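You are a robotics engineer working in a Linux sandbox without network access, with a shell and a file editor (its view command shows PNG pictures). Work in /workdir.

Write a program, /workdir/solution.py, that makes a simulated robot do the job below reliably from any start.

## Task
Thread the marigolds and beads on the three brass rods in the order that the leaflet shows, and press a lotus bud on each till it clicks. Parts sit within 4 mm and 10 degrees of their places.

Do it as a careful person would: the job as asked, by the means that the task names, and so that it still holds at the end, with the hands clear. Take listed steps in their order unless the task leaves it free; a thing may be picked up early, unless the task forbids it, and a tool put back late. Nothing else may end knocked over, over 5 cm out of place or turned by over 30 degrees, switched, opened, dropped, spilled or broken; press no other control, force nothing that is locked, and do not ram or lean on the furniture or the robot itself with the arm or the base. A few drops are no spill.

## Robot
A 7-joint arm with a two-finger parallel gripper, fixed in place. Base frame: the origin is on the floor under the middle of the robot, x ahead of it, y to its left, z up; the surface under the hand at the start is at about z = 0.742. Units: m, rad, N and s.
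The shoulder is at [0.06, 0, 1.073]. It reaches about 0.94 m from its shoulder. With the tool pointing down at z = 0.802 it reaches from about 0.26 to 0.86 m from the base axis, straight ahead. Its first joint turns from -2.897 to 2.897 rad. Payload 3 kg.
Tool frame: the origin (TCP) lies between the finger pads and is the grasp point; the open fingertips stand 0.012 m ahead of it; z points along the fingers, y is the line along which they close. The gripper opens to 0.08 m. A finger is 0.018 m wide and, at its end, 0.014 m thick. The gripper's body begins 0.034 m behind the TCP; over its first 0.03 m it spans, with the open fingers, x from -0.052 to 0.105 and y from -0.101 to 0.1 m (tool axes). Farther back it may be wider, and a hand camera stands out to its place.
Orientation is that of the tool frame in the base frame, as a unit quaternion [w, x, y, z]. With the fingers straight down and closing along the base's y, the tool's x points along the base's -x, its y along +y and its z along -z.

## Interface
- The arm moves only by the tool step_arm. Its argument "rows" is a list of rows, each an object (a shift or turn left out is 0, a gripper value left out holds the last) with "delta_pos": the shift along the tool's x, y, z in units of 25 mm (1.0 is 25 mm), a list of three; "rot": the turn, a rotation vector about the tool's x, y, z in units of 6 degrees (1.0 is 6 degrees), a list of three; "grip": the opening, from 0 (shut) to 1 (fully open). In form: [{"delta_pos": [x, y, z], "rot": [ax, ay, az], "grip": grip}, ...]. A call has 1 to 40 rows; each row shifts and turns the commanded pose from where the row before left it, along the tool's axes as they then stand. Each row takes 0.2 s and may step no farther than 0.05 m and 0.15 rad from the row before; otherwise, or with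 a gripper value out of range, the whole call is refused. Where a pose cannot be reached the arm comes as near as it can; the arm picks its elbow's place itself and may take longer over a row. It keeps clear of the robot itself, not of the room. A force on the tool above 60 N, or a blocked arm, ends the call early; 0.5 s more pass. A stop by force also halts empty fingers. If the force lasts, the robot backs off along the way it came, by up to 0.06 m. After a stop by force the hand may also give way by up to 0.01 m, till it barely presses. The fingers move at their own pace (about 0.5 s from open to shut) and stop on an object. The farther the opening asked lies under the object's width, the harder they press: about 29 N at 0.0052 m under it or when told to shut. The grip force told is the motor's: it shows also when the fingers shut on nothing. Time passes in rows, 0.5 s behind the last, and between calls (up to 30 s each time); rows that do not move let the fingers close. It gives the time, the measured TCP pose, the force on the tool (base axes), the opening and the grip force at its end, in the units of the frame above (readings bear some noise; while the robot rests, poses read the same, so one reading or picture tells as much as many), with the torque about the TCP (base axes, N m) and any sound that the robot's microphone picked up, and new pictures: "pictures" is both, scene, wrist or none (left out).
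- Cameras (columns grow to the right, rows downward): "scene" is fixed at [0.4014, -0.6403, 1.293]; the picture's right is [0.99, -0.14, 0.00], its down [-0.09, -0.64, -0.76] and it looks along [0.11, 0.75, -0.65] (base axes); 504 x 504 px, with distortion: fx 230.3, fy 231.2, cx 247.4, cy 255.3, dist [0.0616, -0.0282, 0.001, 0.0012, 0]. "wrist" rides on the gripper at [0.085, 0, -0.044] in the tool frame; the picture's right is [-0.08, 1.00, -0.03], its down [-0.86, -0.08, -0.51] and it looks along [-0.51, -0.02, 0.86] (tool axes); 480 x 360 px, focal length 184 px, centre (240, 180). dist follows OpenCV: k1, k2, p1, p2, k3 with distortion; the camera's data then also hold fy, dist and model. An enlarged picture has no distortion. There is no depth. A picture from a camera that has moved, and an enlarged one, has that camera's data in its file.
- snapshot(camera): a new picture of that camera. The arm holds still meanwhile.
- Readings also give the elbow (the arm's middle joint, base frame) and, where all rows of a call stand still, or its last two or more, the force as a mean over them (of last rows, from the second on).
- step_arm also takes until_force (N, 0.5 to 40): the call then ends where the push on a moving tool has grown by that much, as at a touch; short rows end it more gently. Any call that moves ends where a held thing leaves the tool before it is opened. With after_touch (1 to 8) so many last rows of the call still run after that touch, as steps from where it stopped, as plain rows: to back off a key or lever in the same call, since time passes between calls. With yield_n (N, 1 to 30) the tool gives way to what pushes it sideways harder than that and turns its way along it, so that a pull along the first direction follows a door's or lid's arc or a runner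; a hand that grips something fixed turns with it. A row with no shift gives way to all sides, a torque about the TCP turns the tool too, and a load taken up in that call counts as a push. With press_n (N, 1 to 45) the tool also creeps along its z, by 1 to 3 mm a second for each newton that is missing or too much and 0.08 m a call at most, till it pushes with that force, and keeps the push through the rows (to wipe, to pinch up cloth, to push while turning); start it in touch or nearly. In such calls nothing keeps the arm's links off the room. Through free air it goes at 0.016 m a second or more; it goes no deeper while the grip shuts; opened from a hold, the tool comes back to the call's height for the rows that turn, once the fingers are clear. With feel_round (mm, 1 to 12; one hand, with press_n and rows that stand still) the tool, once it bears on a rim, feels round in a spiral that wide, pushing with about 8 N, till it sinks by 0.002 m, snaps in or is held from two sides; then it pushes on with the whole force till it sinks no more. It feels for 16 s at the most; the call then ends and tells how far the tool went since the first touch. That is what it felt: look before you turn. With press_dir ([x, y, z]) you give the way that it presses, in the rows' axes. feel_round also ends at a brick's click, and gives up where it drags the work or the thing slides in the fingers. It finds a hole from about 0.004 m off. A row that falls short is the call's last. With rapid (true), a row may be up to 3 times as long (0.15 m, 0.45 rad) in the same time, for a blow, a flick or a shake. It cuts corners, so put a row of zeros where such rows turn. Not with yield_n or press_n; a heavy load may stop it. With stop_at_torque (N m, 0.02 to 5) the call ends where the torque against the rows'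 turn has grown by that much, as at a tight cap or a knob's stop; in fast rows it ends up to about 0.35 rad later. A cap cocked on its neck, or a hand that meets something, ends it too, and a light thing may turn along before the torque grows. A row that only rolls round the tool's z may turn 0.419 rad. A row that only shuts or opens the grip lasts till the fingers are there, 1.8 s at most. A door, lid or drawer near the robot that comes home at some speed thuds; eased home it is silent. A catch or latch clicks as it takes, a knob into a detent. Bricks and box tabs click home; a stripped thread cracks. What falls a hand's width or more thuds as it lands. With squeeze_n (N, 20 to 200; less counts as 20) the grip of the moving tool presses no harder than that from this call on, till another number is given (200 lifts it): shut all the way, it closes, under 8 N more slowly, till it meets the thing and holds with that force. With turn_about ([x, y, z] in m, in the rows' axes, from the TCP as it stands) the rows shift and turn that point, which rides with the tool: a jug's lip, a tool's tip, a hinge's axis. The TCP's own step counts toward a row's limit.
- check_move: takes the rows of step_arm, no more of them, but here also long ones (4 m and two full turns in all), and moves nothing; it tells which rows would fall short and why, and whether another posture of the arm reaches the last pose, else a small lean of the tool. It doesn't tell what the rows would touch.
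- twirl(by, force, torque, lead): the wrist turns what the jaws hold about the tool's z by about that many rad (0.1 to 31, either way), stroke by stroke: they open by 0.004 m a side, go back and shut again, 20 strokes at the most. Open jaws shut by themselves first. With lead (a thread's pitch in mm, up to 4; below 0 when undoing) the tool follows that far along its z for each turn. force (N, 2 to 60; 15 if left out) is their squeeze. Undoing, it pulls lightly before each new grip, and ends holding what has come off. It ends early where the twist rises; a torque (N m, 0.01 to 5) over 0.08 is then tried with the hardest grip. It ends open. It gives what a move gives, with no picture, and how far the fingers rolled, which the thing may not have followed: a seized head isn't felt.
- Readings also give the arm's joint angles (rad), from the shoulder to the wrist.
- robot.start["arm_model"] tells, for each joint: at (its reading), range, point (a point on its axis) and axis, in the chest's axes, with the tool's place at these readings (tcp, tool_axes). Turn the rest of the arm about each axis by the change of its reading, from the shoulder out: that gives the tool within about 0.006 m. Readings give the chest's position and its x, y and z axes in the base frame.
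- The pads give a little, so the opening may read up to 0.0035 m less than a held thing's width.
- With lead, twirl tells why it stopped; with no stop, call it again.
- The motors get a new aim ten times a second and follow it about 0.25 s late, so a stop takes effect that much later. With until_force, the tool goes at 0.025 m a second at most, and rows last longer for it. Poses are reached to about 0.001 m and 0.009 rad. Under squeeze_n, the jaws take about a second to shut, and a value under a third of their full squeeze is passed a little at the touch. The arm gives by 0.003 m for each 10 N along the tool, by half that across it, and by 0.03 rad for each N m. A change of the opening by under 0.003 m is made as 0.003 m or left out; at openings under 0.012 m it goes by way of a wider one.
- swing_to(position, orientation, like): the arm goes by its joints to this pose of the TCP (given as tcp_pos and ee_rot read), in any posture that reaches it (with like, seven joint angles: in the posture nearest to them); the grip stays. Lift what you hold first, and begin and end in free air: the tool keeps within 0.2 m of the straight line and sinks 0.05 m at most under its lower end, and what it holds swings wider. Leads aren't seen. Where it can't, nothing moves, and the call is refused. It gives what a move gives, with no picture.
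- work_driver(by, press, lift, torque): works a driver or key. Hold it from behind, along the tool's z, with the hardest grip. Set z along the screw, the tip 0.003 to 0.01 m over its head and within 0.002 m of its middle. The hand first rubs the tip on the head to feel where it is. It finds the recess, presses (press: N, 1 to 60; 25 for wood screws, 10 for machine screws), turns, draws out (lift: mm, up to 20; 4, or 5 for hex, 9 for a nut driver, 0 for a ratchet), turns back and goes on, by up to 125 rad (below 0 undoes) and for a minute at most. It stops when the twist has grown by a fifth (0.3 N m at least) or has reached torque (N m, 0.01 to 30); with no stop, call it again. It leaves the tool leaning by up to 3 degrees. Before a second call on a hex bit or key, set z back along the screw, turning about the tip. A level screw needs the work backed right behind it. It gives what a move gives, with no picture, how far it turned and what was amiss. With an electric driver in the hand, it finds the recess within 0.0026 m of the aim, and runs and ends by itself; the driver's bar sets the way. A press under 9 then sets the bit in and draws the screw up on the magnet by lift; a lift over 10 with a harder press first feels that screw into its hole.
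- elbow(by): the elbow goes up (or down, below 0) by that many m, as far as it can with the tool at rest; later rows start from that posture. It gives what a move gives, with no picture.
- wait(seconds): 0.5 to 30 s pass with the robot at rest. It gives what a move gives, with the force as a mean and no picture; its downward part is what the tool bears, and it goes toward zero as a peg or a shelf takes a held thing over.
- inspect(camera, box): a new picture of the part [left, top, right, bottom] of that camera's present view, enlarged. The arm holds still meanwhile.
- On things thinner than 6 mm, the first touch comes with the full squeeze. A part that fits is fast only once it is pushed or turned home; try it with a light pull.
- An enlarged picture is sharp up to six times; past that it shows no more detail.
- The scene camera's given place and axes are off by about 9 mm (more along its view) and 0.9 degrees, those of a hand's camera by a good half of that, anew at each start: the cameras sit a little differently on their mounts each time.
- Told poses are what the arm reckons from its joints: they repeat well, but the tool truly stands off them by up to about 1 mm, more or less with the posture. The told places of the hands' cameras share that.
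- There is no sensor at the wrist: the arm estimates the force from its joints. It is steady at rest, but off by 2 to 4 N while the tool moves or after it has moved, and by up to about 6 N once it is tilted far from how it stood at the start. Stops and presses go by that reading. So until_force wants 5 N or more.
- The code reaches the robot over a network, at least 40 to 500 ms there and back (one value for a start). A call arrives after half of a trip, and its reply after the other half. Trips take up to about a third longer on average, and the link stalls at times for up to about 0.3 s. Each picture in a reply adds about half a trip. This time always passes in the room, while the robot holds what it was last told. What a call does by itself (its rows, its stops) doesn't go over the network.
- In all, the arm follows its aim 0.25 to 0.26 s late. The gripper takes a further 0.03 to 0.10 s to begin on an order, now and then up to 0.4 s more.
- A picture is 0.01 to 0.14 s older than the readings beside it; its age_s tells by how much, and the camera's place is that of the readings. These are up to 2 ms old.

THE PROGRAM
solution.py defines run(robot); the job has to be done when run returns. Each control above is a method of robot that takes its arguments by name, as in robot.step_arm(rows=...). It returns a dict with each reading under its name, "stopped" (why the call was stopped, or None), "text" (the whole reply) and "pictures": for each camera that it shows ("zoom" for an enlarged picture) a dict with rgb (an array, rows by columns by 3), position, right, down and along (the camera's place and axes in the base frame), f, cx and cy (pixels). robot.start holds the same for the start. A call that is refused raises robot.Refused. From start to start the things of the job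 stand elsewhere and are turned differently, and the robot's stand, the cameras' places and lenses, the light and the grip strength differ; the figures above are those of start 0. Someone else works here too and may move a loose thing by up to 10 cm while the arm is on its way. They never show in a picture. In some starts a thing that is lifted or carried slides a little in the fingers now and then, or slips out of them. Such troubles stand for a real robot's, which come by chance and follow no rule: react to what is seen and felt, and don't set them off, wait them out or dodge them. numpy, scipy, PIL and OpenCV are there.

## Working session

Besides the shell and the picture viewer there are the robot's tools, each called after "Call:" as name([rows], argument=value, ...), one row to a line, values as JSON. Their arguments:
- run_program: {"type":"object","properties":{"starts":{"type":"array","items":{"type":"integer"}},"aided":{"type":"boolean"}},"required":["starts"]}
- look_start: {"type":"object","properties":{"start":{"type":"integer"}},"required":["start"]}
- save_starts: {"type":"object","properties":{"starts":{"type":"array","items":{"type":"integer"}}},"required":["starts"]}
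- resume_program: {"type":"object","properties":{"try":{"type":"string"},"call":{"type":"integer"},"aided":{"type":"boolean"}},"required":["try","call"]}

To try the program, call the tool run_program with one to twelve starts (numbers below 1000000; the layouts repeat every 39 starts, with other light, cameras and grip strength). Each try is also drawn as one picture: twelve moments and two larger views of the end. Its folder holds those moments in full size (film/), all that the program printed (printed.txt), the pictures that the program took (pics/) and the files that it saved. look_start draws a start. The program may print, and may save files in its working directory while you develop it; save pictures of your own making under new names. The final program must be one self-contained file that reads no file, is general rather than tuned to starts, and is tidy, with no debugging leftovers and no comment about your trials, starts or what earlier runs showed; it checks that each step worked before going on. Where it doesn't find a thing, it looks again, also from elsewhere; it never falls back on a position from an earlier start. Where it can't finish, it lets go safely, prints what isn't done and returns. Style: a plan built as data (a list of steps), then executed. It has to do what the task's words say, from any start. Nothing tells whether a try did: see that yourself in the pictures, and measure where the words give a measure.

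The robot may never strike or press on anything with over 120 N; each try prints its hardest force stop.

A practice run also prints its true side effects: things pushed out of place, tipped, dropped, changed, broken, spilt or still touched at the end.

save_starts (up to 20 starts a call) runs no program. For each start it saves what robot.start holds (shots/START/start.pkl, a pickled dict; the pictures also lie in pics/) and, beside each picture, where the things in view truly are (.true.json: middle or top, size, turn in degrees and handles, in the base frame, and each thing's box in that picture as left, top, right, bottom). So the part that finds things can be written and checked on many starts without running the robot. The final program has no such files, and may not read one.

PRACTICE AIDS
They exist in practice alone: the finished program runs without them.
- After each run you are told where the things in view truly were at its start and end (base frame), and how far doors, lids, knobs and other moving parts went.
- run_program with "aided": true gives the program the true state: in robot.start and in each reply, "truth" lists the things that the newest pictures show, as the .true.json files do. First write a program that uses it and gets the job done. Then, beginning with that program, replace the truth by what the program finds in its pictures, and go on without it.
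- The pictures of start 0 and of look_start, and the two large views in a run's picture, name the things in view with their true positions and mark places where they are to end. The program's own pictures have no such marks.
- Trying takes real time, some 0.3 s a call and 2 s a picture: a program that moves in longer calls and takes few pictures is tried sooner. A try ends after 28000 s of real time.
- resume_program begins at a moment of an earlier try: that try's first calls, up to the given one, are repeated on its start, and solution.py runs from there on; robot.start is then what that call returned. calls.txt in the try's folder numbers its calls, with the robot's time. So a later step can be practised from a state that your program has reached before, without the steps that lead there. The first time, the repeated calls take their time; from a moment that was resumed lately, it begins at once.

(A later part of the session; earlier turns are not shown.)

Call:
run_program(starts=[53,78,42,43,44,46,50,56,58,63,64,65], aided=false)

```text
start 53: the program ran to its end; ended at 712 s after 550 calls; force stops 0; side effects: none; picture: runs/018_start53/film.png
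truly, at the start (base frame, m): spire plinth middle [0.63, 0.314, 0.842], turned -67.0 degrees; silk marigold middle [0.405, 0.53, 0.771], turned 65.0 degrees; gilt bead middle [0.885, 0.27, 0.754], turned -156.0 degrees; silk marigold middle [0.612, 0.552, 0.764], turned -136.0 degrees; gilt bead middle [0.937, 0.022, 0.754], turned -107.0 degrees; silk marigold middle [0.491, 0.455, 0.771], turned 168.0 degrees; gilt bead middle [0.813, 0.087, 0.762], turned -119.0 degrees; silk marigold middle [0.471, 0.567, 0.771], turned -40.0 degrees; gilt bead middle [0.774, 0.138, 0.762], turned -135.0 degrees; silk marigold middle [0.399, 0.251, 0.764], turned -79.0 degrees; silk marigold middle [0.56, 0.514, 0.771], turned 126.0 degrees; gilt bead middle [0.7, 0.356, 0.754], turned 115.0 degrees; silk marigold middle [0.244, 0.494, 0.764], turned -34.0 degrees; lotus bud middle [0.813, 0.157, 0.779], turned -105.0 degrees; lotus bud middle [0.86, 0.121, 0.779], turned -87.0 degrees; lotus bud middle [0.805, 0.3, 0.76], turned 120.0 degrees
truly, at the end (base frame, m): spire plinth middle [0.631, 0.315, 0.842], turned -67.0 degrees; silk marigold middle [0.666, 0.233, 0.786], turned 156.0 degrees; silk marigold middle [0.667, 0.233, 0.838], turned -87.0 degrees; silk marigold middle [0.596, 0.396, 0.838], turned 149.0 degrees; silk marigold middle [0.631, 0.315, 0.854], turned -3.0 degrees; silk marigold middle [0.596, 0.395, 0.786], turned -71.0 degrees; silk marigold middle [0.63, 0.315, 0.906], turned 31.0 degrees; silk marigold middle [0.63, 0.315, 0.802], turned 33.0 degrees; lotus bud middle [0.596, 0.396, 0.882], turned -113.0 degrees; lotus bud middle [0.666, 0.233, 0.882], turned -37.0 degrees; lotus bud middle [0.631, 0.315, 0.951], turned 112.0 degrees; marigold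 spire leaflet middle [0.849, 0.534, 0.878], turned -47.0 degrees; bead board middle [0.814, 0.106, 0.75], turned -54.0 degrees
All three rods are threaded and capped.

start 78: the program ran to its end; ended at 697 s after 610 calls; force stops 0; side effects: none; picture: runs/018_start78/film.png
truly, at the start (base frame, m): spire plinth middle [0.552, -0.134, 0.845], turned -110.0 degrees; silk marigold middle [0.557, 0.258, 0.77], turned -10.0 degrees; gilt bead middle [0.615, -0.237, 0.751], turned -135.0 degrees; silk marigold middle [0.685, 0.371, 0.762], turned 23.0 degrees; gilt bead middle [0.702, -0.438, 0.751], turned -59.0 degrees; silk marigold middle [0.635, 0.136, 0.77], turned -136.0 degrees; gilt bead middle [0.509, -0.446, 0.759], turned 91.0 degrees; silk marigold middle [0.553, 0.151, 0.77], turned -40.0 degrees; gilt bead middle [0.489, -0.365, 0.759], turned -27.0 degrees; silk marigold middle [0.335, 0.003, 0.762], turned -8.0 degrees; silk marigold middle [0.608, 0.062, 0.77], turned -166.0 degrees; gilt bead middle [0.472, -0.33, 0.759], turned -164.0 degrees; silk marigold middle [0.537, 0.085, 0.77], turned -109.0 degrees; lotus bud middle [0.56, -0.381, 0.778], turned -83.0 degrees; lotus bud middle [0.545, -0.46, 0.778], turned -46.0 degrees; lotus bud middle [0.625, -0.432, 0.758], turned 47.0 degrees
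truly, at the end (base frame, m): spire plinth middle [0.553, -0.133, 0.845], turned -110.0 degrees; silk marigold middle [0.585, -0.045, 0.785], turned -45.0 degrees; silk marigold middle [0.554, -0.132, 0.802], turned -1.0 degrees; silk marigold middle [0.586, -0.045, 0.841], turned -88.0 degrees; silk marigold middle [0.553, -0.133, 0.858], turned 2.0 degrees; silk marigold middle [0.554, -0.133, 0.913], turned -52.0 degrees; silk marigold middle [0.522, -0.221, 0.785], turned -39.0 degrees; silk marigold middle [0.522, -0.221, 0.841], turned -110.0 degrees; lotus bud middle [0.586, -0.045, 0.888], turned 153.0 degrees; lotus bud middle [0.521, -0.222, 0.888], turned -16.0 degrees; lotus bud middle [0.553, -0.133, 0.961], turned 44.0 degrees; marigold spire leaflet middle [0.827, -0.198, 0.875], turned -94.0 degrees; bead board middle [0.521, -0.416, 0.747], turned -85.0 degrees
All three rods are threaded and capped.

start 42: the program ran to its end; ended at 594 s after 441 calls; force stops 0; side effects: none; picture: runs/018_start42/film.png
truly, at the start (base frame, m): spire plinth middle [0.521, -0.019, 0.849], turned -95.0 degrees; silk marigold middle [0.56, 0.241, 0.776], turned 71.0 degrees; gilt bead middle [0.681, -0.14, 0.757], turned -125.0 degrees; silk marigold middle [0.65, 0.029, 0.767], turned -31.0 degrees; gilt bead middle [0.426, -0.143, 0.757], turned 173.0 degrees; silk marigold middle [0.545, 0.165, 0.776], turned -13.0 degrees; gilt bead middle [0.486, -0.324, 0.764], turned 140.0 degrees; silk marigold middle [0.458, 0.183, 0.776], turned -45.0 degrees; gilt bead middle [0.503, -0.236, 0.764], turned -16.0 degrees; silk marigold middle [0.492, 0.367, 0.776], turned -131.0 degrees; silk marigold middle [0.469, 0.299, 0.776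], turned 103.0 degrees; gilt bead middle [0.591, -0.216, 0.764], turned 133.0 degrees; silk marigold middle [0.673, 0.164, 0.767], turned -135.0 degrees; lotus bud middle [0.541, -0.278, 0.782], turned 153.0 degrees; lotus bud middle [0.574, -0.315, 0.782], turned 142.0 degrees; lotus bud middle [0.36, -0.134, 0.763], turned -50.0 degrees
truly, at the end (base frame, m): spire plinth middle [0.522, -0.018, 0.849], turned -94.0 degrees; silk marigold middle [0.521, -0.017, 0.916], turned 53.0 degrees; silk marigold middle [0.529, 0.075, 0.845], turned -8.0 degrees; silk marigold middle [0.515, -0.11, 0.845], turned 110.0 degrees; silk marigold middle [0.522, -0.018, 0.861], turned 18.0 degrees; silk marigold middle [0.529, 0.075, 0.79], turned -164.0 degrees; silk marigold middle [0.515, -0.11, 0.79], turned 74.0 degrees; silk marigold middle [0.521, -0.019, 0.807], turned -98.0 degrees; lotus bud middle [0.515, -0.11, 0.891], turned 173.0 degrees; lotus bud middle [0.529, 0.074, 0.891], turned -117.0 degrees; lotus bud middle [0.522, -0.018, 0.963], turned -51.0 degrees; marigold spire leaflet middle [0.84, 0.008, 0.881], turned -90.0 degrees; bead board middle [0.532, -0.295, 0.752], turned -107.0 degrees
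All three rods are threaded and capped.

start 43: the program ran to its end; ended at 568 s after 455 calls; force stops 0; side effects: none; picture: runs/018_start43/film.png
truly, at the start (base frame, m): spire plinth middle [0.581, 0.296, 0.834], turned -52.0 degrees; silk marigold middle [0.464, 0.587, 0.76], turned -166.0 degrees; gilt bead middle [0.87, -0.097, 0.74], turned 87.0 degrees; silk marigold middle [0.257, 0.723, 0.751], turned 81.0 degrees; gilt bead middle [0.654, 0.033, 0.74], turned -66.0 degrees; silk marigold middle [0.375, 0.523, 0.76], turned -82.0 degrees; gilt bead middle [0.796, 0.096, 0.748], turned 23.0 degrees; silk marigold middle [0.427, 0.456, 0.76], turned 60.0 degrees; gilt bead middle [0.75, 0.121, 0.748], turned -100.0 degrees; silk marigold middle [0.375, 0.724, 0.76], turned -29.0 degrees; silk marigold middle [0.51, 0.479, 0.76], turned 16.0 degrees; gilt bead middle [0.889, 0.159, 0.74], turned 131.0 degrees; silk marigold middle [0.442, 0.65, 0.76], turned -106.0 degrees; lotus bud middle [0.814, 0.165, 0.766], turned -172.0 degrees; lotus bud middle [0.843, 0.089, 0.766], turned 110.0 degrees; lotus bud middle [0.822, 0.006, 0.755], turned -36.0 degrees
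truly, at the end (base frame, m): spire plinth middle [0.582, 0.297, 0.834], turned -52.0 degrees; silk marigold middle [0.641, 0.223, 0.775], turned -127.0 degrees; gilt bead middle [0.582, 0.298, 0.819], turned 71.0 degrees; silk marigold middle [0.583, 0.298, 0.791], turned 159.0 degrees; silk marigold middle [0.523, 0.372, 0.83], turned -97.0 degrees; gilt bead middle [0.641, 0.224, 0.802], turned 136.0 degrees; silk marigold middle [0.582, 0.297, 0.847], turned 55.0 degrees; gilt bead middle [0.524, 0.37, 0.802], turned -123.0 degrees; silk marigold middle [0.582, 0.297, 0.903], turned -28.0 degrees; silk marigold middle [0.524, 0.37, 0.775], turned -159.0 degrees; gilt bead middle [0.582, 0.297, 0.875], turned 129.0 degrees; silk marigold middle [0.641, 0.223, 0.83], turned -102.0 degrees; lotus bud middle [0.524, 0.371, 0.877], turned 138.0 degrees; lotus bud middle [0.641, 0.223, 0.877], turned 164.0 degrees; lotus bud middle [0.582, 0.297, 0.95], turned 57.0 degrees; marigold spire leaflet middle [0.849, 0.508, 0.864], turned -36.0 degrees
All three rods are threaded and capped.

start 44: the program ran to its end; ended at 649 s after 438 calls; force stops 0; side effects: none; picture: runs/018_start44/film.png
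truly, at the start (base frame, m): spire plinth middle [0.533, -0.024, 0.835], turned -90.0 degrees; silk marigold middle [0.472, 0.152, 0.772], turned 168.0 degrees; gilt bead middle [0.603, -0.462, 0.754], turned 104.0 degrees; silk marigold middle [0.79, 0.272, 0.764], turned -64.0 degrees; silk marigold middle [0.554, 0.24, 0.772], turned -44.0 degrees; gilt bead middle [0.572, -0.323, 0.762], turned 86.0 degrees; silk marigold middle [0.577, 0.181, 0.772], turned 45.0 degrees; gilt bead middle [0.548, -0.247, 0.762], turned 43.0 degrees; silk marigold middle [0.37, 0.47, 0.764], turned -98.0 degrees; silk marigold middle [0.471, 0.228, 0.772], turned 165.0 degrees; gilt bead middle [0.677, -0.255, 0.754], turned 31.0 degrees; silk marigold middle [0.662, 0.061, 0.764], turned -109.0 degrees; lotus bud middle [0.586, -0.28, 0.778], turned 133.0 degrees; lotus bud middle [0.609, -0.327, 0.778], turned 130.0 degrees; lotus bud middle [0.671, -0.188, 0.76], turned 101.0 degrees; marigold board middle [0.523, 0.281, 0.751], turned -87.0 degrees
truly, at the end (base frame, m): spire plinth middle [0.531, -0.025, 0.835], turned -90.0 degrees; silk marigold middle [0.53, -0.106, 0.784], turned 170.0 degrees; silk marigold middle [0.532, -0.106, 0.832], turned 128.0 degrees; silk marigold middle [0.532, 0.056, 0.832], turned -54.0 degrees; silk marigold middle [0.533, -0.025, 0.847], turned 47.0 degrees; silk marigold middle [0.533, 0.057, 0.784], turned -111.0 degrees; silk marigold middle [0.532, -0.025, 0.895], turned 149.0 degrees; silk marigold middle [0.531, -0.025, 0.799], turned -52.0 degrees; lotus bud middle [0.531, -0.106, 0.873], turned 165.0 degrees; lotus bud middle [0.532, 0.056, 0.873], turned -121.0 degrees; lotus bud middle [0.531, -0.025, 0.936], turned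 37.0 degrees; marigold spire leaflet middle [0.846, -0.032, 0.88], turned -78.0 degrees; bead board middle [0.577, -0.296, 0.751], turned -73.0 degrees
All three rods are threaded and capped.

start 46: the program ran to its end; ended at 548 s after 440 calls; force stops 0; side effects: none; picture: runs/018_start46/film.png
truly, at the start (base frame, m): spire plinth middle [0.443, -0.302, 0.842], turned -122.0 degrees; silk marigold middle [0.522, -0.027, 0.768], turned -25.0 degrees; gilt bead middle [0.5, -0.634, 0.749], turned 20.0 degrees; silk marigold middle [0.582, 0.13, 0.768], turned 48.0 degrees; gilt bead middle [0.291, -0.662, 0.749], turned 4.0 degrees; silk marigold middle [0.479, -0.104, 0.768], turned 44.0 degrees; gilt bead middle [0.352, -0.603, 0.757], turned 76.0 degrees; silk marigold middle [0.589, -0.079, 0.768], turned -36.0 degrees; gilt bead middle [0.379, -0.519, 0.757], turned 76.0 degrees; silk marigold middle [0.768, -0.056, 0.76], turned 127.0 degrees; silk marigold middle [0.548, -0.149, 0.768], turned -50.0 degrees; gilt bead middle [0.595, -0.337, 0.749], turned 129.0 degrees; silk marigold middle [0.605, -0.264, 0.76], turned 50.0 degrees; lotus bud middle [0.444, -0.525, 0.775], turned 49.0 degrees; lotus bud middle [0.411, -0.609, 0.775], turned 29.0 degrees; lotus bud middle [0.556, -0.536, 0.756], turned -145.0 degrees
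truly, at the end (base frame, m): spire plinth middle [0.443, -0.304, 0.842], turned -122.0 degrees; silk marigold middle [0.393, -0.383, 0.783], turned -70.0 degrees; silk marigold middle [0.442, -0.303, 0.8], turned -1.0 degrees; silk marigold middle [0.393, -0.382, 0.838], turned -7.0 degrees; silk marigold middle [0.443, -0.303, 0.855], turned -67.0 degrees; silk marigold middle [0.492, -0.224, 0.783], turned 114.0 degrees; silk marigold middle [0.443, -0.303, 0.91], turned -180.0 degrees; silk marigold middle [0.493, -0.225, 0.838], turned 52.0 degrees; lotus bud middle [0.393, -0.382, 0.885], turned 101.0 degrees; lotus bud middle [0.492, -0.225, 0.885], turned -24.0 degrees; lotus bud middle [0.443, -0.304, 0.957], turned -78.0 degrees; marigold spire leaflet middle [0.792, -0.347, 0.873], turned -93.0 degrees; bead board middle [0.401, -0.57, 0.745], turned -93.0 degrees
All three rods are threaded and capped.

start 50: the program ran to its end; ended at 551 s after 480 calls; force stops 0; side effects: none; picture: runs/018_start50/film.png
truly, at the start (base frame, m): spire plinth middle [0.363, -0.426, 0.829], turned -124.0 degrees; silk marigold middle [0.485, -0.299, 0.764], turned 125.0 degrees; gilt bead middle [0.184, -0.413, 0.746], turned -37.0 degrees; silk marigold middle [0.42, -0.048, 0.755], turned -134.0 degrees; gilt bead middle [0.219, -0.527, 0.754], turned 37.0 degrees; silk marigold middle [0.522, -0.231, 0.764], turned 170.0 degrees; gilt bead middle [0.122, -0.622, 0.754], turned -93.0 degrees; silk marigold middle [0.582, -0.324, 0.764], turned 141.0 degrees; gilt bead middle [0.177, -0.578, 0.754], turned 141.0 degrees; silk marigold middle [0.257, -0.215, 0.755], turned -175.0 degrees; silk marigold middle [0.586, -0.264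, 0.764], turned 173.0 degrees; gilt bead middle [0.225, -0.432, 0.746], turned 66.0 degrees; silk marigold middle [0.708, -0.329, 0.755], turned -113.0 degrees; lotus bud middle [0.204, -0.607, 0.77], turned -171.0 degrees; lotus bud middle [0.165, -0.647, 0.77], turned -140.0 degrees; lotus bud middle [0.182, -0.818, 0.752], turned -52.0 degrees
truly, at the end (base frame, m): spire plinth middle [0.363, -0.426, 0.829], turned -124.0 degrees; silk marigold middle [0.362, -0.426, 0.891], turned 121.0 degrees; silk marigold middle [0.317, -0.497, 0.826], turned 134.0 degrees; silk marigold middle [0.409, -0.355, 0.826], turned -17.0 degrees; silk marigold middle [0.41, -0.356, 0.776], turned -131.0 degrees; silk marigold middle [0.316, -0.496, 0.776], turned 116.0 degrees; silk marigold middle [0.363, -0.426, 0.791], turned -19.0 degrees; lotus bud middle [0.317, -0.496, 0.868], turned -124.0 degrees; lotus bud middle [0.409, -0.356, 0.868], turned 10.0 degrees; lotus bud middle [0.363, -0.426, 0.933], turned -85.0 degrees; marigold spire leaflet middle [0.549, -0.655, 0.871], turned -154.0 degrees; bead board middle [0.157, -0.609, 0.742], turned -137.0 degrees
All three rods are threaded and capped.

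start 56: the program ran to its end; ended at 733 s after 466 calls; force stops 0; side effects: none; picture: runs/018_start56/film.png
truly, at the start (base frame, m): spire plinth middle [0.512, 0.337, 0.831], turned -53.0 degrees; silk marigold middle [0.396, 0.522, 0.762], turned 128.0 degrees; gilt bead middle [0.633, 0.391, 0.744], turned 38.0 degrees; silk marigold middle [0.228, 0.782, 0.754], turned 118.0 degrees; gilt bead middle [0.589, 0.094, 0.744], turned -84.0 degrees; silk marigold middle [0.347, 0.587, 0.762], turned 168.0 degrees; gilt bead middle [0.684, 0.119, 0.752], turned -57.0 degrees; silk marigold middle [0.386, 0.454, 0.762], turned 113.0 degrees; gilt bead middle [0.667, 0.199, 0.752], turned -136.0 degrees; silk marigold middle [0.044, 0.597, 0.754], turned -77.0 degrees; silk marigold middle [0.315, 0.531, 0.762], turned 107.0 degrees; gilt bead middle [0.712, 0.375, 0.744], turned -119.0 degrees; silk marigold middle [0.437, 0.646, 0.754], turned 39.0 degrees; lotus bud middle [0.727, 0.208, 0.768], turned 5.0 degrees; lotus bud middle [0.751, 0.132, 0.768], turned -69.0 degrees; lotus bud middle [0.902, 0.157, 0.751], turned 166.0 degrees
truly, at the end (base frame, m): spire plinth middle [0.513, 0.335, 0.831], turned -53.0 degrees; silk marigold middle [0.513, 0.336, 0.894], turned 127.0 degrees; silk marigold middle [0.567, 0.266, 0.827], turned -174.0 degrees; silk marigold middle [0.513, 0.336, 0.791], turned 139.0 degrees; silk marigold middle [0.513, 0.335, 0.843], turned 104.0 degrees; silk marigold middle [0.461, 0.404, 0.776], turned -72.0 degrees; silk marigold middle [0.567, 0.267, 0.776], turned -164.0 degrees; gilt bead middle [0.512, 0.335, 0.868], turned -102.0 degrees; silk marigold middle [0.461, 0.404, 0.827],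 turned -16.0 degrees; lotus bud middle [0.566, 0.266, 0.871], turned 115.0 degrees; lotus bud middle [0.46, 0.404, 0.871], turned 162.0 degrees; lotus bud middle [0.513, 0.335, 0.938], turned 69.0 degrees; marigold spire leaflet middle [0.725, 0.573, 0.869], turned -49.0 degrees; bead board middle [0.71, 0.161, 0.74], turned -60.0 degrees
All three rods are threaded and capped.

start 58: the program ran to its end; ended at 601 s after 474 calls; force stops 0; side effects: none; picture: runs/018_start58/film.png
truly, at the start (base frame, m): spire plinth middle [0.672, 0.097, 0.82], turned -54.0 degrees; silk marigold middle [0.639, 0.294, 0.756], turned 124.0 degrees; gilt bead middle [0.793, -0.316, 0.739], turned 62.0 degrees; silk marigold middle [0.568, 0.548, 0.756], turned -53.0 degrees; gilt bead middle [0.888, -0.147, 0.739], turned 106.0 degrees; silk marigold middle [0.587, 0.366, 0.756], turned 13.0 degrees; gilt bead middle [0.708, -0.188, 0.747], turned 37.0 degrees; silk marigold middle [0.662, 0.402, 0.756], turned -7.0 degrees; gilt bead middle [0.695, -0.147, 0.747], turned 37.0 degrees; silk marigold middle [0.46, 0.592, 0.748], turned -154.0 degrees; silk marigold middle [0.704, 0.361, 0.756], turned 161.0 degrees; gilt bead middle [0.835, 0.012, 0.739], turned -38.0 degrees; silk marigold middle [0.775, 0.148, 0.748], turned -104.0 degrees; lotus bud middle [0.775, -0.115, 0.763], turned 151.0 degrees; lotus bud middle [0.78, -0.186, 0.763], turned -105.0 degrees; lotus bud middle [0.575, -0.071, 0.745], turned -114.0 degrees
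truly, at the end (base frame, m): spire plinth middle [0.676, 0.096, 0.82], turned -54.0 degrees; silk marigold middle [0.725, 0.03, 0.769], turned 129.0 degrees; silk marigold middle [0.676, 0.096, 0.783], turned -14.0 degrees; silk marigold middle [0.628, 0.162, 0.817], turned -34.0 degrees; silk marigold middle [0.676, 0.096, 0.832], turned -13.0 degrees; silk marigold middle [0.629, 0.162, 0.769], turned -177.0 degrees; silk marigold middle [0.676, 0.095, 0.88], turned 164.0 degrees; silk marigold middle [0.724, 0.029, 0.817], turned -176.0 degrees; lotus bud middle [0.628, 0.162, 0.858], turned 150.0 degrees; lotus bud middle [0.724, 0.029, 0.858], turned -65.0 degrees; lotus bud middle [0.676, 0.096, 0.922], turned -88.0 degrees; marigold spire leaflet middle [0.977, 0.191, 0.864], turned -66.0 degrees; bead board middle [0.749, -0.163, 0.736], turned -64.0 degrees
All three rods are threaded and capped.

start 63: the program ran to its end; ended at 522 s after 502 calls; force stops 0; side effects: none; picture: runs/018_start63/film.png
truly, at the start (base frame, m): spire plinth middle [0.601, 0.302, 0.834], turned -48.0 degrees; silk marigold middle [0.41, 0.53, 0.765], turned -88.0 degrees; gilt bead middle [0.895, 0.091, 0.747], turned -104.0 degrees; silk marigold middle [0.533, 0.479, 0.765], turned -167.0 degrees; gilt bead middle [0.666, -0.099, 0.747], turned -124.0 degrees; silk marigold middle [0.479, 0.585, 0.765], turned 47.0 degrees; gilt bead middle [0.74, 0.06, 0.756], turned 84.0 degrees; silk marigold middle [0.48, 0.443, 0.765], turned 104.0 degrees; gilt bead middle [0.693, 0.059, 0.756], turned -3.0 degrees; silk marigold middle [0.603, 0.586, 0.757], turned 105.0 degrees; silk marigold middle [0.403, 0.709, 0.765], turned -57.0 degrees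; gilt bead middle [0.776, 0.21, 0.747], turned 101.0 degrees; silk marigold middle [0.711, 0.376, 0.757], turned -52.0 degrees; lotus bud middle [0.735, 0.136, 0.772], turned -123.0 degrees; lotus bud middle [0.787, 0.067, 0.772], turned -39.0 degrees; lotus bud middle [0.547, 0.151, 0.753], turned -45.0 degrees
truly, at the end (base frame, m): spire plinth middle [0.6, 0.303, 0.834], turned -48.0 degrees; silk marigold middle [0.541, 0.368, 0.779], turned -107.0 degrees; gilt bead middle [0.895, 0.091, 0.747], turned -104.0 degrees; silk marigold middle [0.533, 0.479, 0.765], turned -167.0 degrees; silk marigold middle [0.479, 0.585, 0.765], turned 47.0 degrees; gilt bead middle [0.74, 0.06, 0.756], turned 84.0 degrees; silk marigold middle [0.48, 0.443, 0.765], turned 104.0 degrees; gilt bead middle [0.6, 0.303, 0.769], turned -42.0 degrees; silk marigold middle [0.659, 0.239, 0.83], turned -109.0 degrees; silk marigold middle [0.659, 0.237, 0.794], turned -20.0 degrees; gilt bead middle [0.776, 0.21, 0.747], turned 101.0 degrees; silk marigold middle [0.711, 0.376, 0.757], turned -52.0 degrees; lotus bud middle [0.735, 0.136, 0.772], turned -123.0 degrees; lotus bud middle [0.787, 0.067, 0.772], turned -39.0 degrees; lotus bud middle [0.547, 0.151, 0.753], turned -45.0 degrees
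The spires are not finished: no orange part could be picked up. Steps not done: [('thread', 'orange', 2), ('thread', 'bead', 0), ('thread', 'yellow', 1), ('thread', 'bead', 2), ('thread', 'yellow', 0), ('thread', 'bead', 1), ('thread', 'yellow', 2), ('thread', 'white', 1), ('thread', 'bead', 1), ('thread', 'orange', 1), ('cap', 0), ('cap', 2), ('cap', 1)]

start 64: the program ran to its end; ended at 625 s after 454 calls; force stops 0; side effects: none; picture: runs/018_start64/film.png
truly, at the start (base frame, m): spire plinth middle [0.511, 0.011, 0.834], turned -84.0 degrees; silk marigold middle [0.566, 0.285, 0.765], turned -144.0 degrees; gilt bead middle [0.694, -0.119, 0.747], turned -119.0 degrees; silk marigold middle [0.665, 0.277, 0.757], turned 101.0 degrees; gilt bead middle [0.646, -0.065, 0.747], turned 62.0 degrees; silk marigold middle [0.468, 0.191, 0.765], turned -84.0 degrees; gilt bead middle [0.506, -0.291, 0.755], turned -50.0 degrees; silk marigold middle [0.571, 0.221, 0.765], turned -94.0 degrees; gilt bead middle [0.504, -0.217, 0.755], turned 1.0 degrees; silk marigold middle [0.394, 0.546, 0.757], turned -3.0 degrees; silk marigold middle [0.453, 0.272, 0.765], turned 21.0 degrees; gilt bead middle [0.369, -0.223, 0.747], turned 100.0 degrees; silk marigold middle [0.573, 0.395, 0.757], turned -48.0 degrees; lotus bud middle [0.594, -0.207, 0.771], turned -149.0 degrees; lotus bud middle [0.568, -0.254, 0.771], turned 82.0 degrees; lotus bud middle [0.634, -0.372, 0.753], turned 9.0 degrees
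truly, at the end (base frame, m): spire plinth middle [0.513, 0.01, 0.834], turned -84.0 degrees; silk marigold middle [0.513, 0.01, 0.897], turned -143.0 degrees; silk marigold middle [0.504, 0.096, 0.83], turned 54.0 degrees; silk marigold middle [0.522, -0.076, 0.83], turned 177.0 degrees; silk marigold middle [0.514, 0.01, 0.846], turned -123.0 degrees; silk marigold middle [0.503, 0.098, 0.779], turned -118.0 degrees; silk marigold middle [0.521, -0.076, 0.779], turned -147.0 degrees; silk marigold middle [0.512, 0.011, 0.794], turned -13.0 degrees; lotus bud middle [0.504, 0.097, 0.874], turned -158.0 degrees; lotus bud middle [0.522, -0.077, 0.874], turned 62.0 degrees; lotus bud middle [0.513, 0.01, 0.942], turned 11.0 degrees; marigold spire leaflet middle [0.829, 0.025, 0.872], turned -81.0 degrees; bead board middle [0.551, -0.247, 0.743], turned -85.0 degrees
All three rods are threaded and capped.

start 65: the program ran to its end; ended at 604 s after 461 calls; force stops 0; side effects: none; picture: runs/018_start65/film.png
truly, at the start (base frame, m): spire plinth middle [0.396, 0.49, 0.822], turned -34.0 degrees; silk marigold middle [0.154, 0.763, 0.757], turned -158.0 degrees; gilt bead middle [0.588, 0.245, 0.74], turned 119.0 degrees; silk marigold middle [0.227, 0.711, 0.757], turned 71.0 degrees; gilt bead middle [0.797, 0.468, 0.74], turned -177.0 degrees; silk marigold middle [0.162, 0.633, 0.757], turned -104.0 degrees; gilt bead middle [0.69, 0.333, 0.748], turned -131.0 degrees; silk marigold middle [0.266, 0.591, 0.757], turned -18.0 degrees; gilt bead middle [0.609, 0.348, 0.748], turned 33.0 degrees; silk marigold middle [0.162, 0.845, 0.749], turned -66.0 degrees; silk marigold middle [0.296, 0.647, 0.757], turned -109.0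 degrees; gilt bead middle [0.736, 0.512, 0.74], turned -52.0 degrees; silk marigold middle [0.439, 0.644, 0.749], turned 112.0 degrees; lotus bud middle [0.666, 0.385, 0.764], turned -3.0 degrees; lotus bud middle [0.711, 0.384, 0.764], turned -119.0 degrees; lotus bud middle [0.561, 0.388, 0.754], turned 14.0 degrees
truly, at the end (base frame, m): spire plinth middle [0.397, 0.493, 0.822], turned -35.0 degrees; silk marigold middle [0.328, 0.54, 0.77], turned 89.0 degrees; silk marigold middle [0.329, 0.54, 0.819], turned 33.0 degrees; silk marigold middle [0.398, 0.493, 0.785], turned -133.0 degrees; silk marigold middle [0.398, 0.493, 0.834], turned 179.0 degrees; silk marigold middle [0.397, 0.493, 0.883], turned 35.0 degrees; silk marigold middle [0.466, 0.445, 0.77], turned -39.0 degrees; silk marigold middle [0.466, 0.445, 0.819], turned -175.0 degrees; lotus bud middle [0.329, 0.541, 0.86], turned -8.0 degrees; lotus bud middle [0.465, 0.446, 0.86], turned 61.0 degrees; lotus bud middle [0.397, 0.493, 0.925], turned -67.0 degrees; marigold spire leaflet middle [0.561, 0.779, 0.865], turned -34.0 degrees
All three rods are threaded and capped.
```

```bash
cd /workdir && sed -n 1,110p runs/018_start63/log.txt | cut -c1-190; cat dev/w.py
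```

```text
0 0s STEP ('measure_plinth',)
28 19s plinth [0.6006, 0.3021, 0.7393, 0.7389, 0.9894] [1.6, 1.4, -2.1, 5.3, -1.3, 2.0] [0.189, 0.2146, 0.1517, 0.2028, 0.1598, 0.2267, 0.0366, 0.1278, 0.3476, 0.0616, 0.0897]
28 19s STEP ('read_leaflet',)
31 26s leaflet [0.7744, 0.4482, 0.7402, 0.5729, 1.1136, 1.0011] 0.9249999999999999 [['orange', 'bead', 'yellow'], ['bead', 'yellow', 'bead', 'white', 'bead', 'orange'], ['orange', 'bead', 'y
34 31s leaflet [0.7743, 0.448, 0.7402, 0.5737, 1.1092, 1.0015] 0.9321428571428569 [['orange', 'bead', 'yellow'], ['bead', 'yellow', 'bead', 'white', 'bead', 'orange'], ['orange', 'bead', 'ye
34 31s STEP ('survey',)
65 66s confirm yellow [0.7102, 0.3734, 0.761] [True]
67 68s confirm yellow [0.535, 0.4804, 0.761] [True]
69 70s confirm orange [0.5999, 0.5843, 0.761] [True]
69 70s survey {} 15
69 70s STEP ('make_room',)
69 70s later [0.6, 0.3, 2.8, 0.4, 4.7, 0.3, 0.4, 0.2, 3.0, 1.5, 1.1, 0.1, 0.7, 0.2, 1.0]
69 70s STEP ('thread', 'orange', 0)
71 74s measure orange 0.005 0.48 [0.4112, 0.5291, 0.7651] [0.0509, -0.0113, 0.9986]
71 74s grasp 1.1 [-50.0, 10.0] 0.635
75 79s measure orange 0.007 0.7 [0.4108, 0.5293, 0.7638] [0.0486, 0.0028, 0.9988]
78 82s measure orange 0.004 0.47 [0.4097, 0.5293, 0.7645] [0.0498, 0.0111, 0.9987]
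79 83s closed in [-0.1675, -0.1537, -0.1583]
81 87s lifted 0.0374 [-0.2083, 0.0, -0.124] [-0.1736, 0.0002, -0.9848]
81 87s thread 0.4 -52.0
85 94s tip 0 0.93 [-0.4861, 0.2914, 0.0]
87 95s in hand 0.44 [-0.1067, -0.144, -0.609] [0.0005, -0.0046, -0.0001]
90 100s engage [0.0, 0.0] [0.8, 0.6, -37.4] 38.0 0.0374
93 102s sits 0.44 0.91
93 102s STEP ('thread', 'bead', 1)
96 108s measure bead 0.005 0.69 [0.6668, -0.0982, 0.7472] [-0.0192, -0.016, 0.9997]
96 108s grasp 0.3 [60.0, -0.0] 0.615
100 114s measure bead 0.007 0.89 [0.6656, -0.0989, 0.746] [0.0245, 0.0125, 0.9996]
103 117s measure bead 0.004 0.88 [0.6655, -0.0992, 0.7464] [-0.0031, -0.0016, 1.0]
104 118s closed in [0.0403, -0.475, 0.0512]
106 121s lifted 0.022 [-0.3, 0.0, 6.1] [-0.0001, -0.0045, -1.0]
106 121s thread 0.1 76.0
108 125s ! swing_to the held thing left the tool; the commanded pose is now the measured one ['heard: thud']
108 125s LOST bead [0.6215, 0.2593, 1.0397]
123 140s confirm bead [0.6576, 0.2267, 0.7511] [True]
123 140s survey {} 14
125 144s measure bead 0.005 0.68 [0.6937, 0.0592, 0.7552] [0.0105, 0.0025, 0.9999]
125 144s grasp 0.9 [20.0, -0.0] 0.636
129 148s measure bead 0.007 0.99 [0.6916, 0.0592, 0.7541] [0.0213, 0.0034, 0.9998]
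132 152s measure bead 0.004 0.7 [0.6907, 0.0585, 0.7555] [0.0079, 0.0159, 0.9998]
133 153s closed in [0.2492, -0.3201, -0.3947]
135 156s lifted 0.0209 [0.1, 0.0, 5.7] [-0.0015, -0.0024, -1.0]
135 156s thread 0.1 -57.0
139 161s tip 1 0.93 [0.6781, 0.4744, 0.0]
141 163s in hand 0.88 [-0.5909, 0.0851, 0.044] [-0.0018, 0.0012, 0.0]
144 167s engage [0.0, 0.0] [0.1, -0.1, -34.7] 34.6 0.0209
145 168s ! step_arm  ['heard: thud']
147 170s sits 0.88 0.0
147 170s STEP ('thread', 'orange', 2)
150 174s measure orange 0.005 0.47 [0.4029, 0.7089, 0.7651] [0.0063, 0.0414, 0.9991]
150 174s grasp 1.0 [20.0, 10.0] 0.787
154 179s measure orange 0.007 0.75 [0.4032, 0.7092, 0.7637] [0.0141, 0.0441, 0.9989]
157 182s measure orange 0.004 0.55 [0.4031, 0.7081, 0.7643] [0.0108, 0.0556, 0.9984]
158 183s closed in [0.0119, 0.3372, 0.1436]
160 186s lifted 0.0362 [0.3567, -0.0, 0.0819] [-0.1761, 0.0047, -0.9844]
160 186s thread 0.4 85.0
164 193s tip 2 0.68 [1.2, -2.1, 0.0]
166 194s in hand 0.41 [-0.0, -0.1, 1.3] [-0.019, -0.0058, 0.0036]
169 200s engage [0.0, 0.0] [0.1, 0.3, -40.4] 40.2 0.047
172 202s sits 0.0 0.89
176 207s tip 0 0.94 [-0.9374, -0.4564, 0.0]
177 207s tip 1 0.83 [-1.3, -0.8, 0.0]
178 207s tip 2 0.95 [-1.6, -1.5, 0.0]
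178 207s follow 0.78808993 [0.6023, 0.3033, 0.7393, 0.7448, 0.9894] {0: array([0.542, 0.367, 0.861]), 1: array([0.601, 0.303, 0.928]), 2: array([0.66 , 0.238, 0.861])}
180 211s LOOK AGAIN
181 211s sits 0.13 0.93
185 214s tip 0 0.92 [-1.3, -0.0, 0.0]
186 214s tip 1 0.85 [-1.3, -0.4, 0.0]
187 214s tip 2 0.94 [-2.2, -1.1, 0.0]
187 214s follow 0.7889666 [0.6026, 0.3031, 0.7393, 0.7435, 0.9894] {0: array([0.542, 0.367, 0.861]), 1: array([0.601, 0.303, 0.928]), 2: array([0.659, 0.238, 0.861])}
189 218s LOOK AGAIN
190 218s sits 0.16 0.92
194 221s tip 0 0.93 [-1.4, -0.7, 0.0]
195 221s tip 1 0.84 [-1.5, -0.7, 0.0]
196 221s tip 2 0.95 [-1.9, -1.2, 0.0]
196 221s follow 0.78119665 [0.6028, 0.3031, 0.7393, 0.741, 0.9894] {0: array([0.543, 0.367, 0.861]), 1: array([0.601, 0.302, 0.928]), 2: array([0.66 , 0.238, 0.861])}
198 225s LOOK AGAIN
199 225s sits 0.12 0.93
264 286s confirm orange [0.6015, 0.5835, 0.761] [True]
264 286s survey {'orange': 1} 12
326 344s survey {'orange': 1} 12
328 351s measure orange 0.005 0.46 [0.6022, 0.5852, 0.7571] [-0.0017, 0.019, 0.9998]
328 351s grasp 1.8 [160.0, -20.0] 0.798
332 356s measure orange 0.007 0.75 [0.6024, 0.5856, 0.7559] [-0.0138, -0.0106, 0.9998]
335 359s measure orange 0.004 0.69 [0.6021, 0.5855, 0.7557] [-0.0088, -0.0076, 0.9999]
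336 360s closed in [0.7, 0.4, 1.5]
338 363s lifted 0.036 [-1.3, 0.0, 1.1] [0.3419, 0.0011, -0.9397]
338 363s thread 0.5 -42.0
342 371s tip 2 0.94 [-1.3, -0.3, 0.0]
344 373s in hand 0.78 [-0.9, -0.1, 2.2] [-0.0098, -0.0047, -0.0035]
347 378s engage [0.0, 0.0] [-0.1, 0.4, -42.4] 42.7 0.047
350 380s sits 0.0 0.99
354 384s tip 0 0.92 [-1.4, -0.6, 0.0]
355 384s tip 1 0.83 [-1.7, -1.1, 0.0]
356 384s tip 2 0.88 [-1.3, -1.5, 0.0]
356 384s follow 0.7189827 [0.6017, 0.3036, 0.7393, 0.7398, 0.9894] {0: array([0.542, 0.367, 0.861]), 1: array([0.6  , 0.303, 0.928]), 2: array([0.659, 0.238, 0.861])}
358 388s LOOK AGAIN
359 388s sits 0.0 1.0
363 391s tip 0 0.93 [-0.4381, -0.8507, 0.0]
364 391s tip 1 0.83 [-0.7384, -0.726, 0.0]
365 391s tip 2 0.88 [-1.4, -1.7, 0.0]
365 391s follow 0.7290248 [0.6009, 0.3041, 0.7393, 0.7401, 0.9894] {0: array([0.542, 0.367, 0.861]), 1: array([0.6  , 0.303, 0.928]), 2: array([0.658, 0.238, 0.861])}
367 396s LOOK AGAIN
368 396s sits 0.0 0.98
372 399s tip 0 0.93 [-1.1789, -0.9415, 0.0]
373 399s tip 1 0.86 [-1.1946, -0.7387, 0.0]
374 399s tip 2 0.89 [-1.0624, -0.7535, 0.0]
374 399s follow 0.71238726 [0.6014, 0.3037, 0.7393, 0.7333, 0.9894] {0: array([0.542, 0.367, 0.861]), 1: array([0.6  , 0.303, 0.928]), 2: array([0.659, 0.238, 0.861])}
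376 403s LOOK AGAIN
377 403s sits 0.0 1.0
from S import *
# usage: w.py RUN start:call ...   (nearest picture at or before the call)
ims=[]
for a in sys.argv[2:]:
    d,c=a.split(':'); c=int(c); L=loadrun(sys.argv[1]+'_start'+d)
    while not L['calls'][c-1][2]['pictures']: c-=1
    v=pic(L,c-1); im=cv2.resize(v.raw,(400,300),interpolation=cv2.INTER_AREA); cv2.putText(im,d+':'+str(c),(5,20),0,.7,(0,255,255),2); ims.append(im)
sheet(ims,min(len(ims),4 if len(ims)>9 or len(ims) in(4,7,8) else 3))
```

```bash
cd /workdir && grep -E 'LOST|GONE|SHIFT|REFUSED|CRASH|LOOK|TIGHT|follow|top|survey [{]' runs/018_*/log.txt | cut -c10-170
```

```text
start42/log.txt:58 63s survey {} 15
start42/log.txt:380 514s ! step_arm stopped in row 7: the force on the tool changed by as much as was asked; the commanded pose now lies on the ro ['heard: snap'
start42/log.txt:406 547s ! step_arm stopped in row 6: the force on the tool changed by as much as was asked; the commanded pose now lies on the ro []
start42/log.txt:407 549s ! step_arm stopped in row 8: the force on the tool changed by as much as was asked; the commanded pose now lies on the ro ['heard: snap'
start42/log.txt:436 587s ! step_arm stopped in row 7: the force on the tool changed by as much as was asked; the commanded pose now lies on the ro []
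start42/log.txt:437 589s ! step_arm stopped in row 6: the force on the tool changed by as much as was asked; the commanded pose now lies on the ro ['heard: snap'
start43/log.txt:65 63s survey {} 15
start43/log.txt:396 499s ! step_arm stopped in row 7: the force on the tool changed by as much as was asked; the commanded pose now lies on the ro ['heard: snap'
start43/log.txt:422 530s ! step_arm stopped in row 5: the force on the tool changed by as much as was asked; the commanded pose now lies on the ro ['heard: snap'
start43/log.txt:451 565s ! step_arm stopped in row 6: the force on the tool changed by as much as was asked; the commanded pose now lies on the ro ['heard: snap'
start44/log.txt:57 69s survey {} 15
start44/log.txt:379 565s ! step_arm stopped in row 6: the force on the tool changed by as much as was asked; the commanded pose now lies on the ro ['heard: snap'
start44/log.txt:405 603s ! step_arm stopped in row 6: the force on the tool changed by as much as was asked; the commanded pose now lies on the ro ['heard: snap'
start44/log.txt:434 644s ! step_arm stopped in row 5: the force on the tool changed by as much as was asked; the commanded pose now lies on the ro ['heard: snap'
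start46/log.txt:59 56s survey {} 15
start46/log.txt:381 478s ! step_arm stopped in row 7: the force on the tool changed by as much as was asked; the commanded pose now lies on the ro ['heard: snap'
start46/log.txt:407 509s ! step_arm stopped in row 7: the force on the tool changed by as much as was asked; the commanded pose now lies on the ro ['heard: snap'
start46/log.txt:436 544s ! step_arm stopped in row 6: the force on the tool changed by as much as was asked; the commanded pose now lies on the ro ['heard: snap'
start50/log.txt:82 74s survey {} 15
start50/log.txt:306 351s ! step_arm stopped in row 4: the force on the tool changed by as much as was asked; the commanded pose now lies on the ro []
start50/log.txt:362 413s follow 0.64386153 [0.3638, -0.4247, 0.7397, -0.5858, 0.9467] {0: array([ 0.408, -0.355,  0.856]), 1: array([ 0.362, -0.425,  0.921]), 2:
start50/log.txt:421 483s ! step_arm stopped in row 7: the force on the tool changed by as much as was asked; the commanded pose now lies on the ro ['heard: snap'
start50/log.txt:447 512s ! step_arm stopped in row 7: the force on the tool changed by as much as was asked; the commanded pose now lies on the ro ['heard: snap'
start50/log.txt:476 547s ! step_arm stopped in row 6: the force on the tool changed by as much as was asked; the commanded pose now lies on the ro ['heard: snap'
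start53/log.txt:67 68s survey {} 15
start53/log.txt:67 68s SHIFT bud [0.8047, 0.3006, 0.7657]
start53/log.txt:85 99s ! step_arm stopped in row 6: the force on the tool changed by as much as was asked; the commanded pose now lies on the ro []
start53/log.txt:87 101s SHIFT bead [0.7007, 0.3549, 0.7592]
start53/log.txt:110 143s SHIFT bead [0.8838, 0.2689, 0.7592]
start53/log.txt:129 177s ! step_arm stopped in row 6: the force on the tool changed by as much as was asked; the commanded pose now lies on the ro []
start53/log.txt:381 500s follow 0.5962196 [0.6341, 0.3143, 0.7471, 0.4111, 1.0045] {0: array([0.597, 0.395, 0.87 ]), 1: array([0.632, 0.314, 0.939]), 2: array([0
start53/log.txt:415 544s follow 0.59827155 [0.6345, 0.3146, 0.7471, 0.409, 1.0045] {0: array([0.597, 0.395, 0.87 ]), 1: array([0.632, 0.314, 0.939]), 2: array([0
start53/log.txt:452 588s follow 0.590919 [0.6349, 0.3144, 0.7471, 0.4098, 1.0045] {0: array([0.597, 0.395, 0.87 ]), 1: array([0.632, 0.314, 0.939]), 2: array([0.
start53/log.txt:489 636s ! step_arm stopped in row 7: the force on the tool changed by as much as was asked; the commanded pose now lies on the ro []
start53/log.txt:490 638s ! step_arm stopped in row 7: the force on the tool changed by as much as was asked; the commanded pose now lies on the ro ['heard: snap'
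start53/log.txt:516 670s ! step_arm stopped in row 7: the force on the tool changed by as much as was asked; the commanded pose now lies on the ro ['heard: snap'
start53/log.txt:545 705s ! step_arm stopped in row 6: the force on the tool changed by as much as was asked; the commanded pose now lies on the ro []
start53/log.txt:546 708s ! step_arm stopped in row 8: the force on the tool changed by as much as was asked; the commanded pose now lies on the ro ['heard: snap'
start56/log.txt:62 82s survey {} 15
start56/log.txt:62 82s SHIFT bud [0.8998, 0.1557, 0.755]
start56/log.txt:405 634s ! step_arm stopped in row 7: the force on the tool changed by as much as was asked; the commanded pose now lies on the ro []
start56/log.txt:406 637s ! step_arm stopped in row 7: the force on the tool changed by as much as was asked; the commanded pose now lies on the ro ['heard: snap'
start56/log.txt:432 678s ! step_arm stopped in row 6: the force on the tool changed by as much as was asked; the commanded pose now lies on the ro []
start56/log.txt:433 681s ! step_arm stopped in row 8: the force on the tool changed by as much as was asked; the commanded pose now lies on the ro ['heard: snap'
start56/log.txt:462 727s ! step_arm stopped in row 5: the force on the tool changed by as much as was asked; the commanded pose now lies on the ro ['heard: snap'
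start58/log.txt:61 55s survey {} 15
start58/log.txt:148 175s LOST bead [0.8345, 0.0131, 0.796]
start58/log.txt:172 207s follow 0.8306894 [0.6711, 0.0974, 0.7342, 0.6262, 0.9261] {0: array([0.623, 0.163, 0.848]), 1: array([0.671, 0.097, 0.911]), 2: array([0
start58/log.txt:261 326s GONE
start58/log.txt:410 520s ! step_arm stopped in row 7: the force on the tool changed by as much as was asked; the commanded pose now lies on the ro []
start58/log.txt:411 522s ! step_arm stopped in row 8: the force on the tool changed by as much as was asked; the commanded pose now lies on the ro ['heard: snap'
start58/log.txt:437 553s ! step_arm stopped in row 7: the force on the tool changed by as much as was asked; the commanded pose now lies on the ro []
start58/log.txt:438 555s ! step_arm stopped in row 8: the force on the tool changed by as much as was asked; the commanded pose now lies on the ro []
start58/log.txt:439 558s ! step_arm stopped in row 10: the force on the tool changed by as much as was asked; the commanded pose now lies on the r ['heard: snap'
start58/log.txt:468 592s ! step_arm stopped in row 6: the force on the tool changed by as much as was asked; the commanded pose now lies on the ro []
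start58/log.txt:469 594s ! step_arm stopped in row 7: the force on the tool changed by as much as was asked; the commanded pose now lies on the ro []
start58/log.txt:470 596s ! step_arm stopped in row 10: the force on the tool changed by as much as was asked; the commanded pose now lies on the r ['heard: snap'
start63/log.txt:69 70s survey {} 15
start63/log.txt:108 125s LOST bead [0.6215, 0.2593, 1.0397]
start63/log.txt:123 140s survey {} 14
start63/log.txt:178 207s follow 0.78808993 [0.6023, 0.3033, 0.7393, 0.7448, 0.9894] {0: array([0.542, 0.367, 0.861]), 1: array([0.601, 0.303, 0.928]), 2: array([
start63/log.txt:180 211s LOOK AGAIN
start63/log.txt:187 214s follow 0.7889666 [0.6026, 0.3031, 0.7393, 0.7435, 0.9894] {0: array([0.542, 0.367, 0.861]), 1: array([0.601, 0.303, 0.928]), 2: array([0
start63/log.txt:189 218s LOOK AGAIN
start63/log.txt:196 221s follow 0.78119665 [0.6028, 0.3031, 0.7393, 0.741, 0.9894] {0: array([0.543, 0.367, 0.861]), 1: array([0.601, 0.302, 0.928]), 2: array([0
start63/log.txt:198 225s LOOK AGAIN
start63/log.txt:264 286s survey {'orange': 1} 12
start63/log.txt:326 344s survey {'orange': 1} 12
start63/log.txt:356 384s follow 0.7189827 [0.6017, 0.3036, 0.7393, 0.7398, 0.9894] {0: array([0.542, 0.367, 0.861]), 1: array([0.6  , 0.303, 0.928]), 2: array([0
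start63/log.txt:358 388s LOOK AGAIN
start63/log.txt:365 391s follow 0.7290248 [0.6009, 0.3041, 0.7393, 0.7401, 0.9894] {0: array([0.542, 0.367, 0.861]), 1: array([0.6  , 0.303, 0.928]), 2: array([0
start63/log.txt:367 396s LOOK AGAIN
start63/log.txt:374 399s follow 0.71238726 [0.6014, 0.3037, 0.7393, 0.7333, 0.9894] {0: array([0.542, 0.367, 0.861]), 1: array([0.6  , 0.303, 0.928]), 2: array([
start63/log.txt:376 403s LOOK AGAIN
start63/log.txt:440 460s survey {'orange': 2} 11
start63/log.txt:502 521s survey {'orange': 2} 11
start64/log.txt:58 64s survey {} 15
start64/log.txt:318 437s GONE
start64/log.txt:395 548s ! step_arm stopped in row 7: the force on the tool changed by as much as was asked; the commanded pose now lies on the ro ['heard: snap'
start64/log.txt:421 582s ! step_arm stopped in row 7: the force on the tool changed by as much as was asked; the commanded pose now lies on the ro ['heard: snap'
start64/log.txt:450 620s ! step_arm stopped in row 5: the force on the tool changed by as much as was asked; the commanded pose now lies on the ro ['heard: snap'
start65/log.txt:59 55s survey {} 15
start65/log.txt:390 499s ! step_arm stopped in row 7: the force on the tool changed by as much as was asked; the commanded pose now lies on the ro []
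start65/log.txt:391 501s ! step_arm stopped in row 8: the force on the tool changed by as much as was asked; the commanded pose now lies on the ro []
start65/log.txt:418 539s ! step_arm stopped in row 7: the force on the tool changed by as much as was asked; the commanded pose now lies on the ro []
start65/log.txt:419 541s ! step_arm stopped in row 7: the force on the tool changed by as much as was asked; the commanded pose now lies on the ro ['heard: snap'
start65/log.txt:448 581s ! step_arm stopped in row 6: the force on the tool changed by as much as was asked; the commanded pose now lies on the ro []
start65/log.txt:457 597s ! step_arm stopped in row 8: the force on the tool changed by as much as was asked; the commanded pose now lies on the ro []
start65/log.txt:457 597s top [-2.7, 5.2, 1.8]
start65/log.txt:458 599s ! step_arm stopped in row 7: the force on the tool changed by as much as was asked; the commanded pose now lies on the ro []
start65/log.txt:459 602s ! step_arm stopped in row 11: the force on the tool changed by as much as was asked; the commanded pose now lies on the r ['heard: snap'
start78/log.txt:82 74s survey {} 15
start78/log.txt:329 381s follow 0.5469361 [0.553, -0.1355, 0.7423, -0.3642, 1.0679] {0: array([ 0.585, -0.046,  0.873]), 1: array([ 0.553, -0.135,  0.946]), 2: a
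start78/log.txt:369 433s REFUSED swing_to it found no way there; nothing moved
start78/log.txt:370 436s REFUSED swing_to it found no way there; nothing moved
start78/log.txt:371 437s REFUSED swing_to it found no way there; nothing moved
start78/log.txt:439 500s survey {'orange': 1} 4
start78/log.txt:501 560s survey {'orange': 1} 4
start78/log.txt:548 628s ! step_arm stopped in row 7: the force on the tool changed by as much as was asked; the commanded pose now lies on the ro ['heard: snap'
start78/log.txt:574 660s ! step_arm stopped in row 7: the force on the tool changed by as much as was asked; the commanded pose now lies on the ro ['heard: snap'
start78/log.txt:603 693s ! step_arm stopped in row 6: the force on the tool changed by as much as was asked; the commanded pose now lies on the ro ['heard: snap'
```

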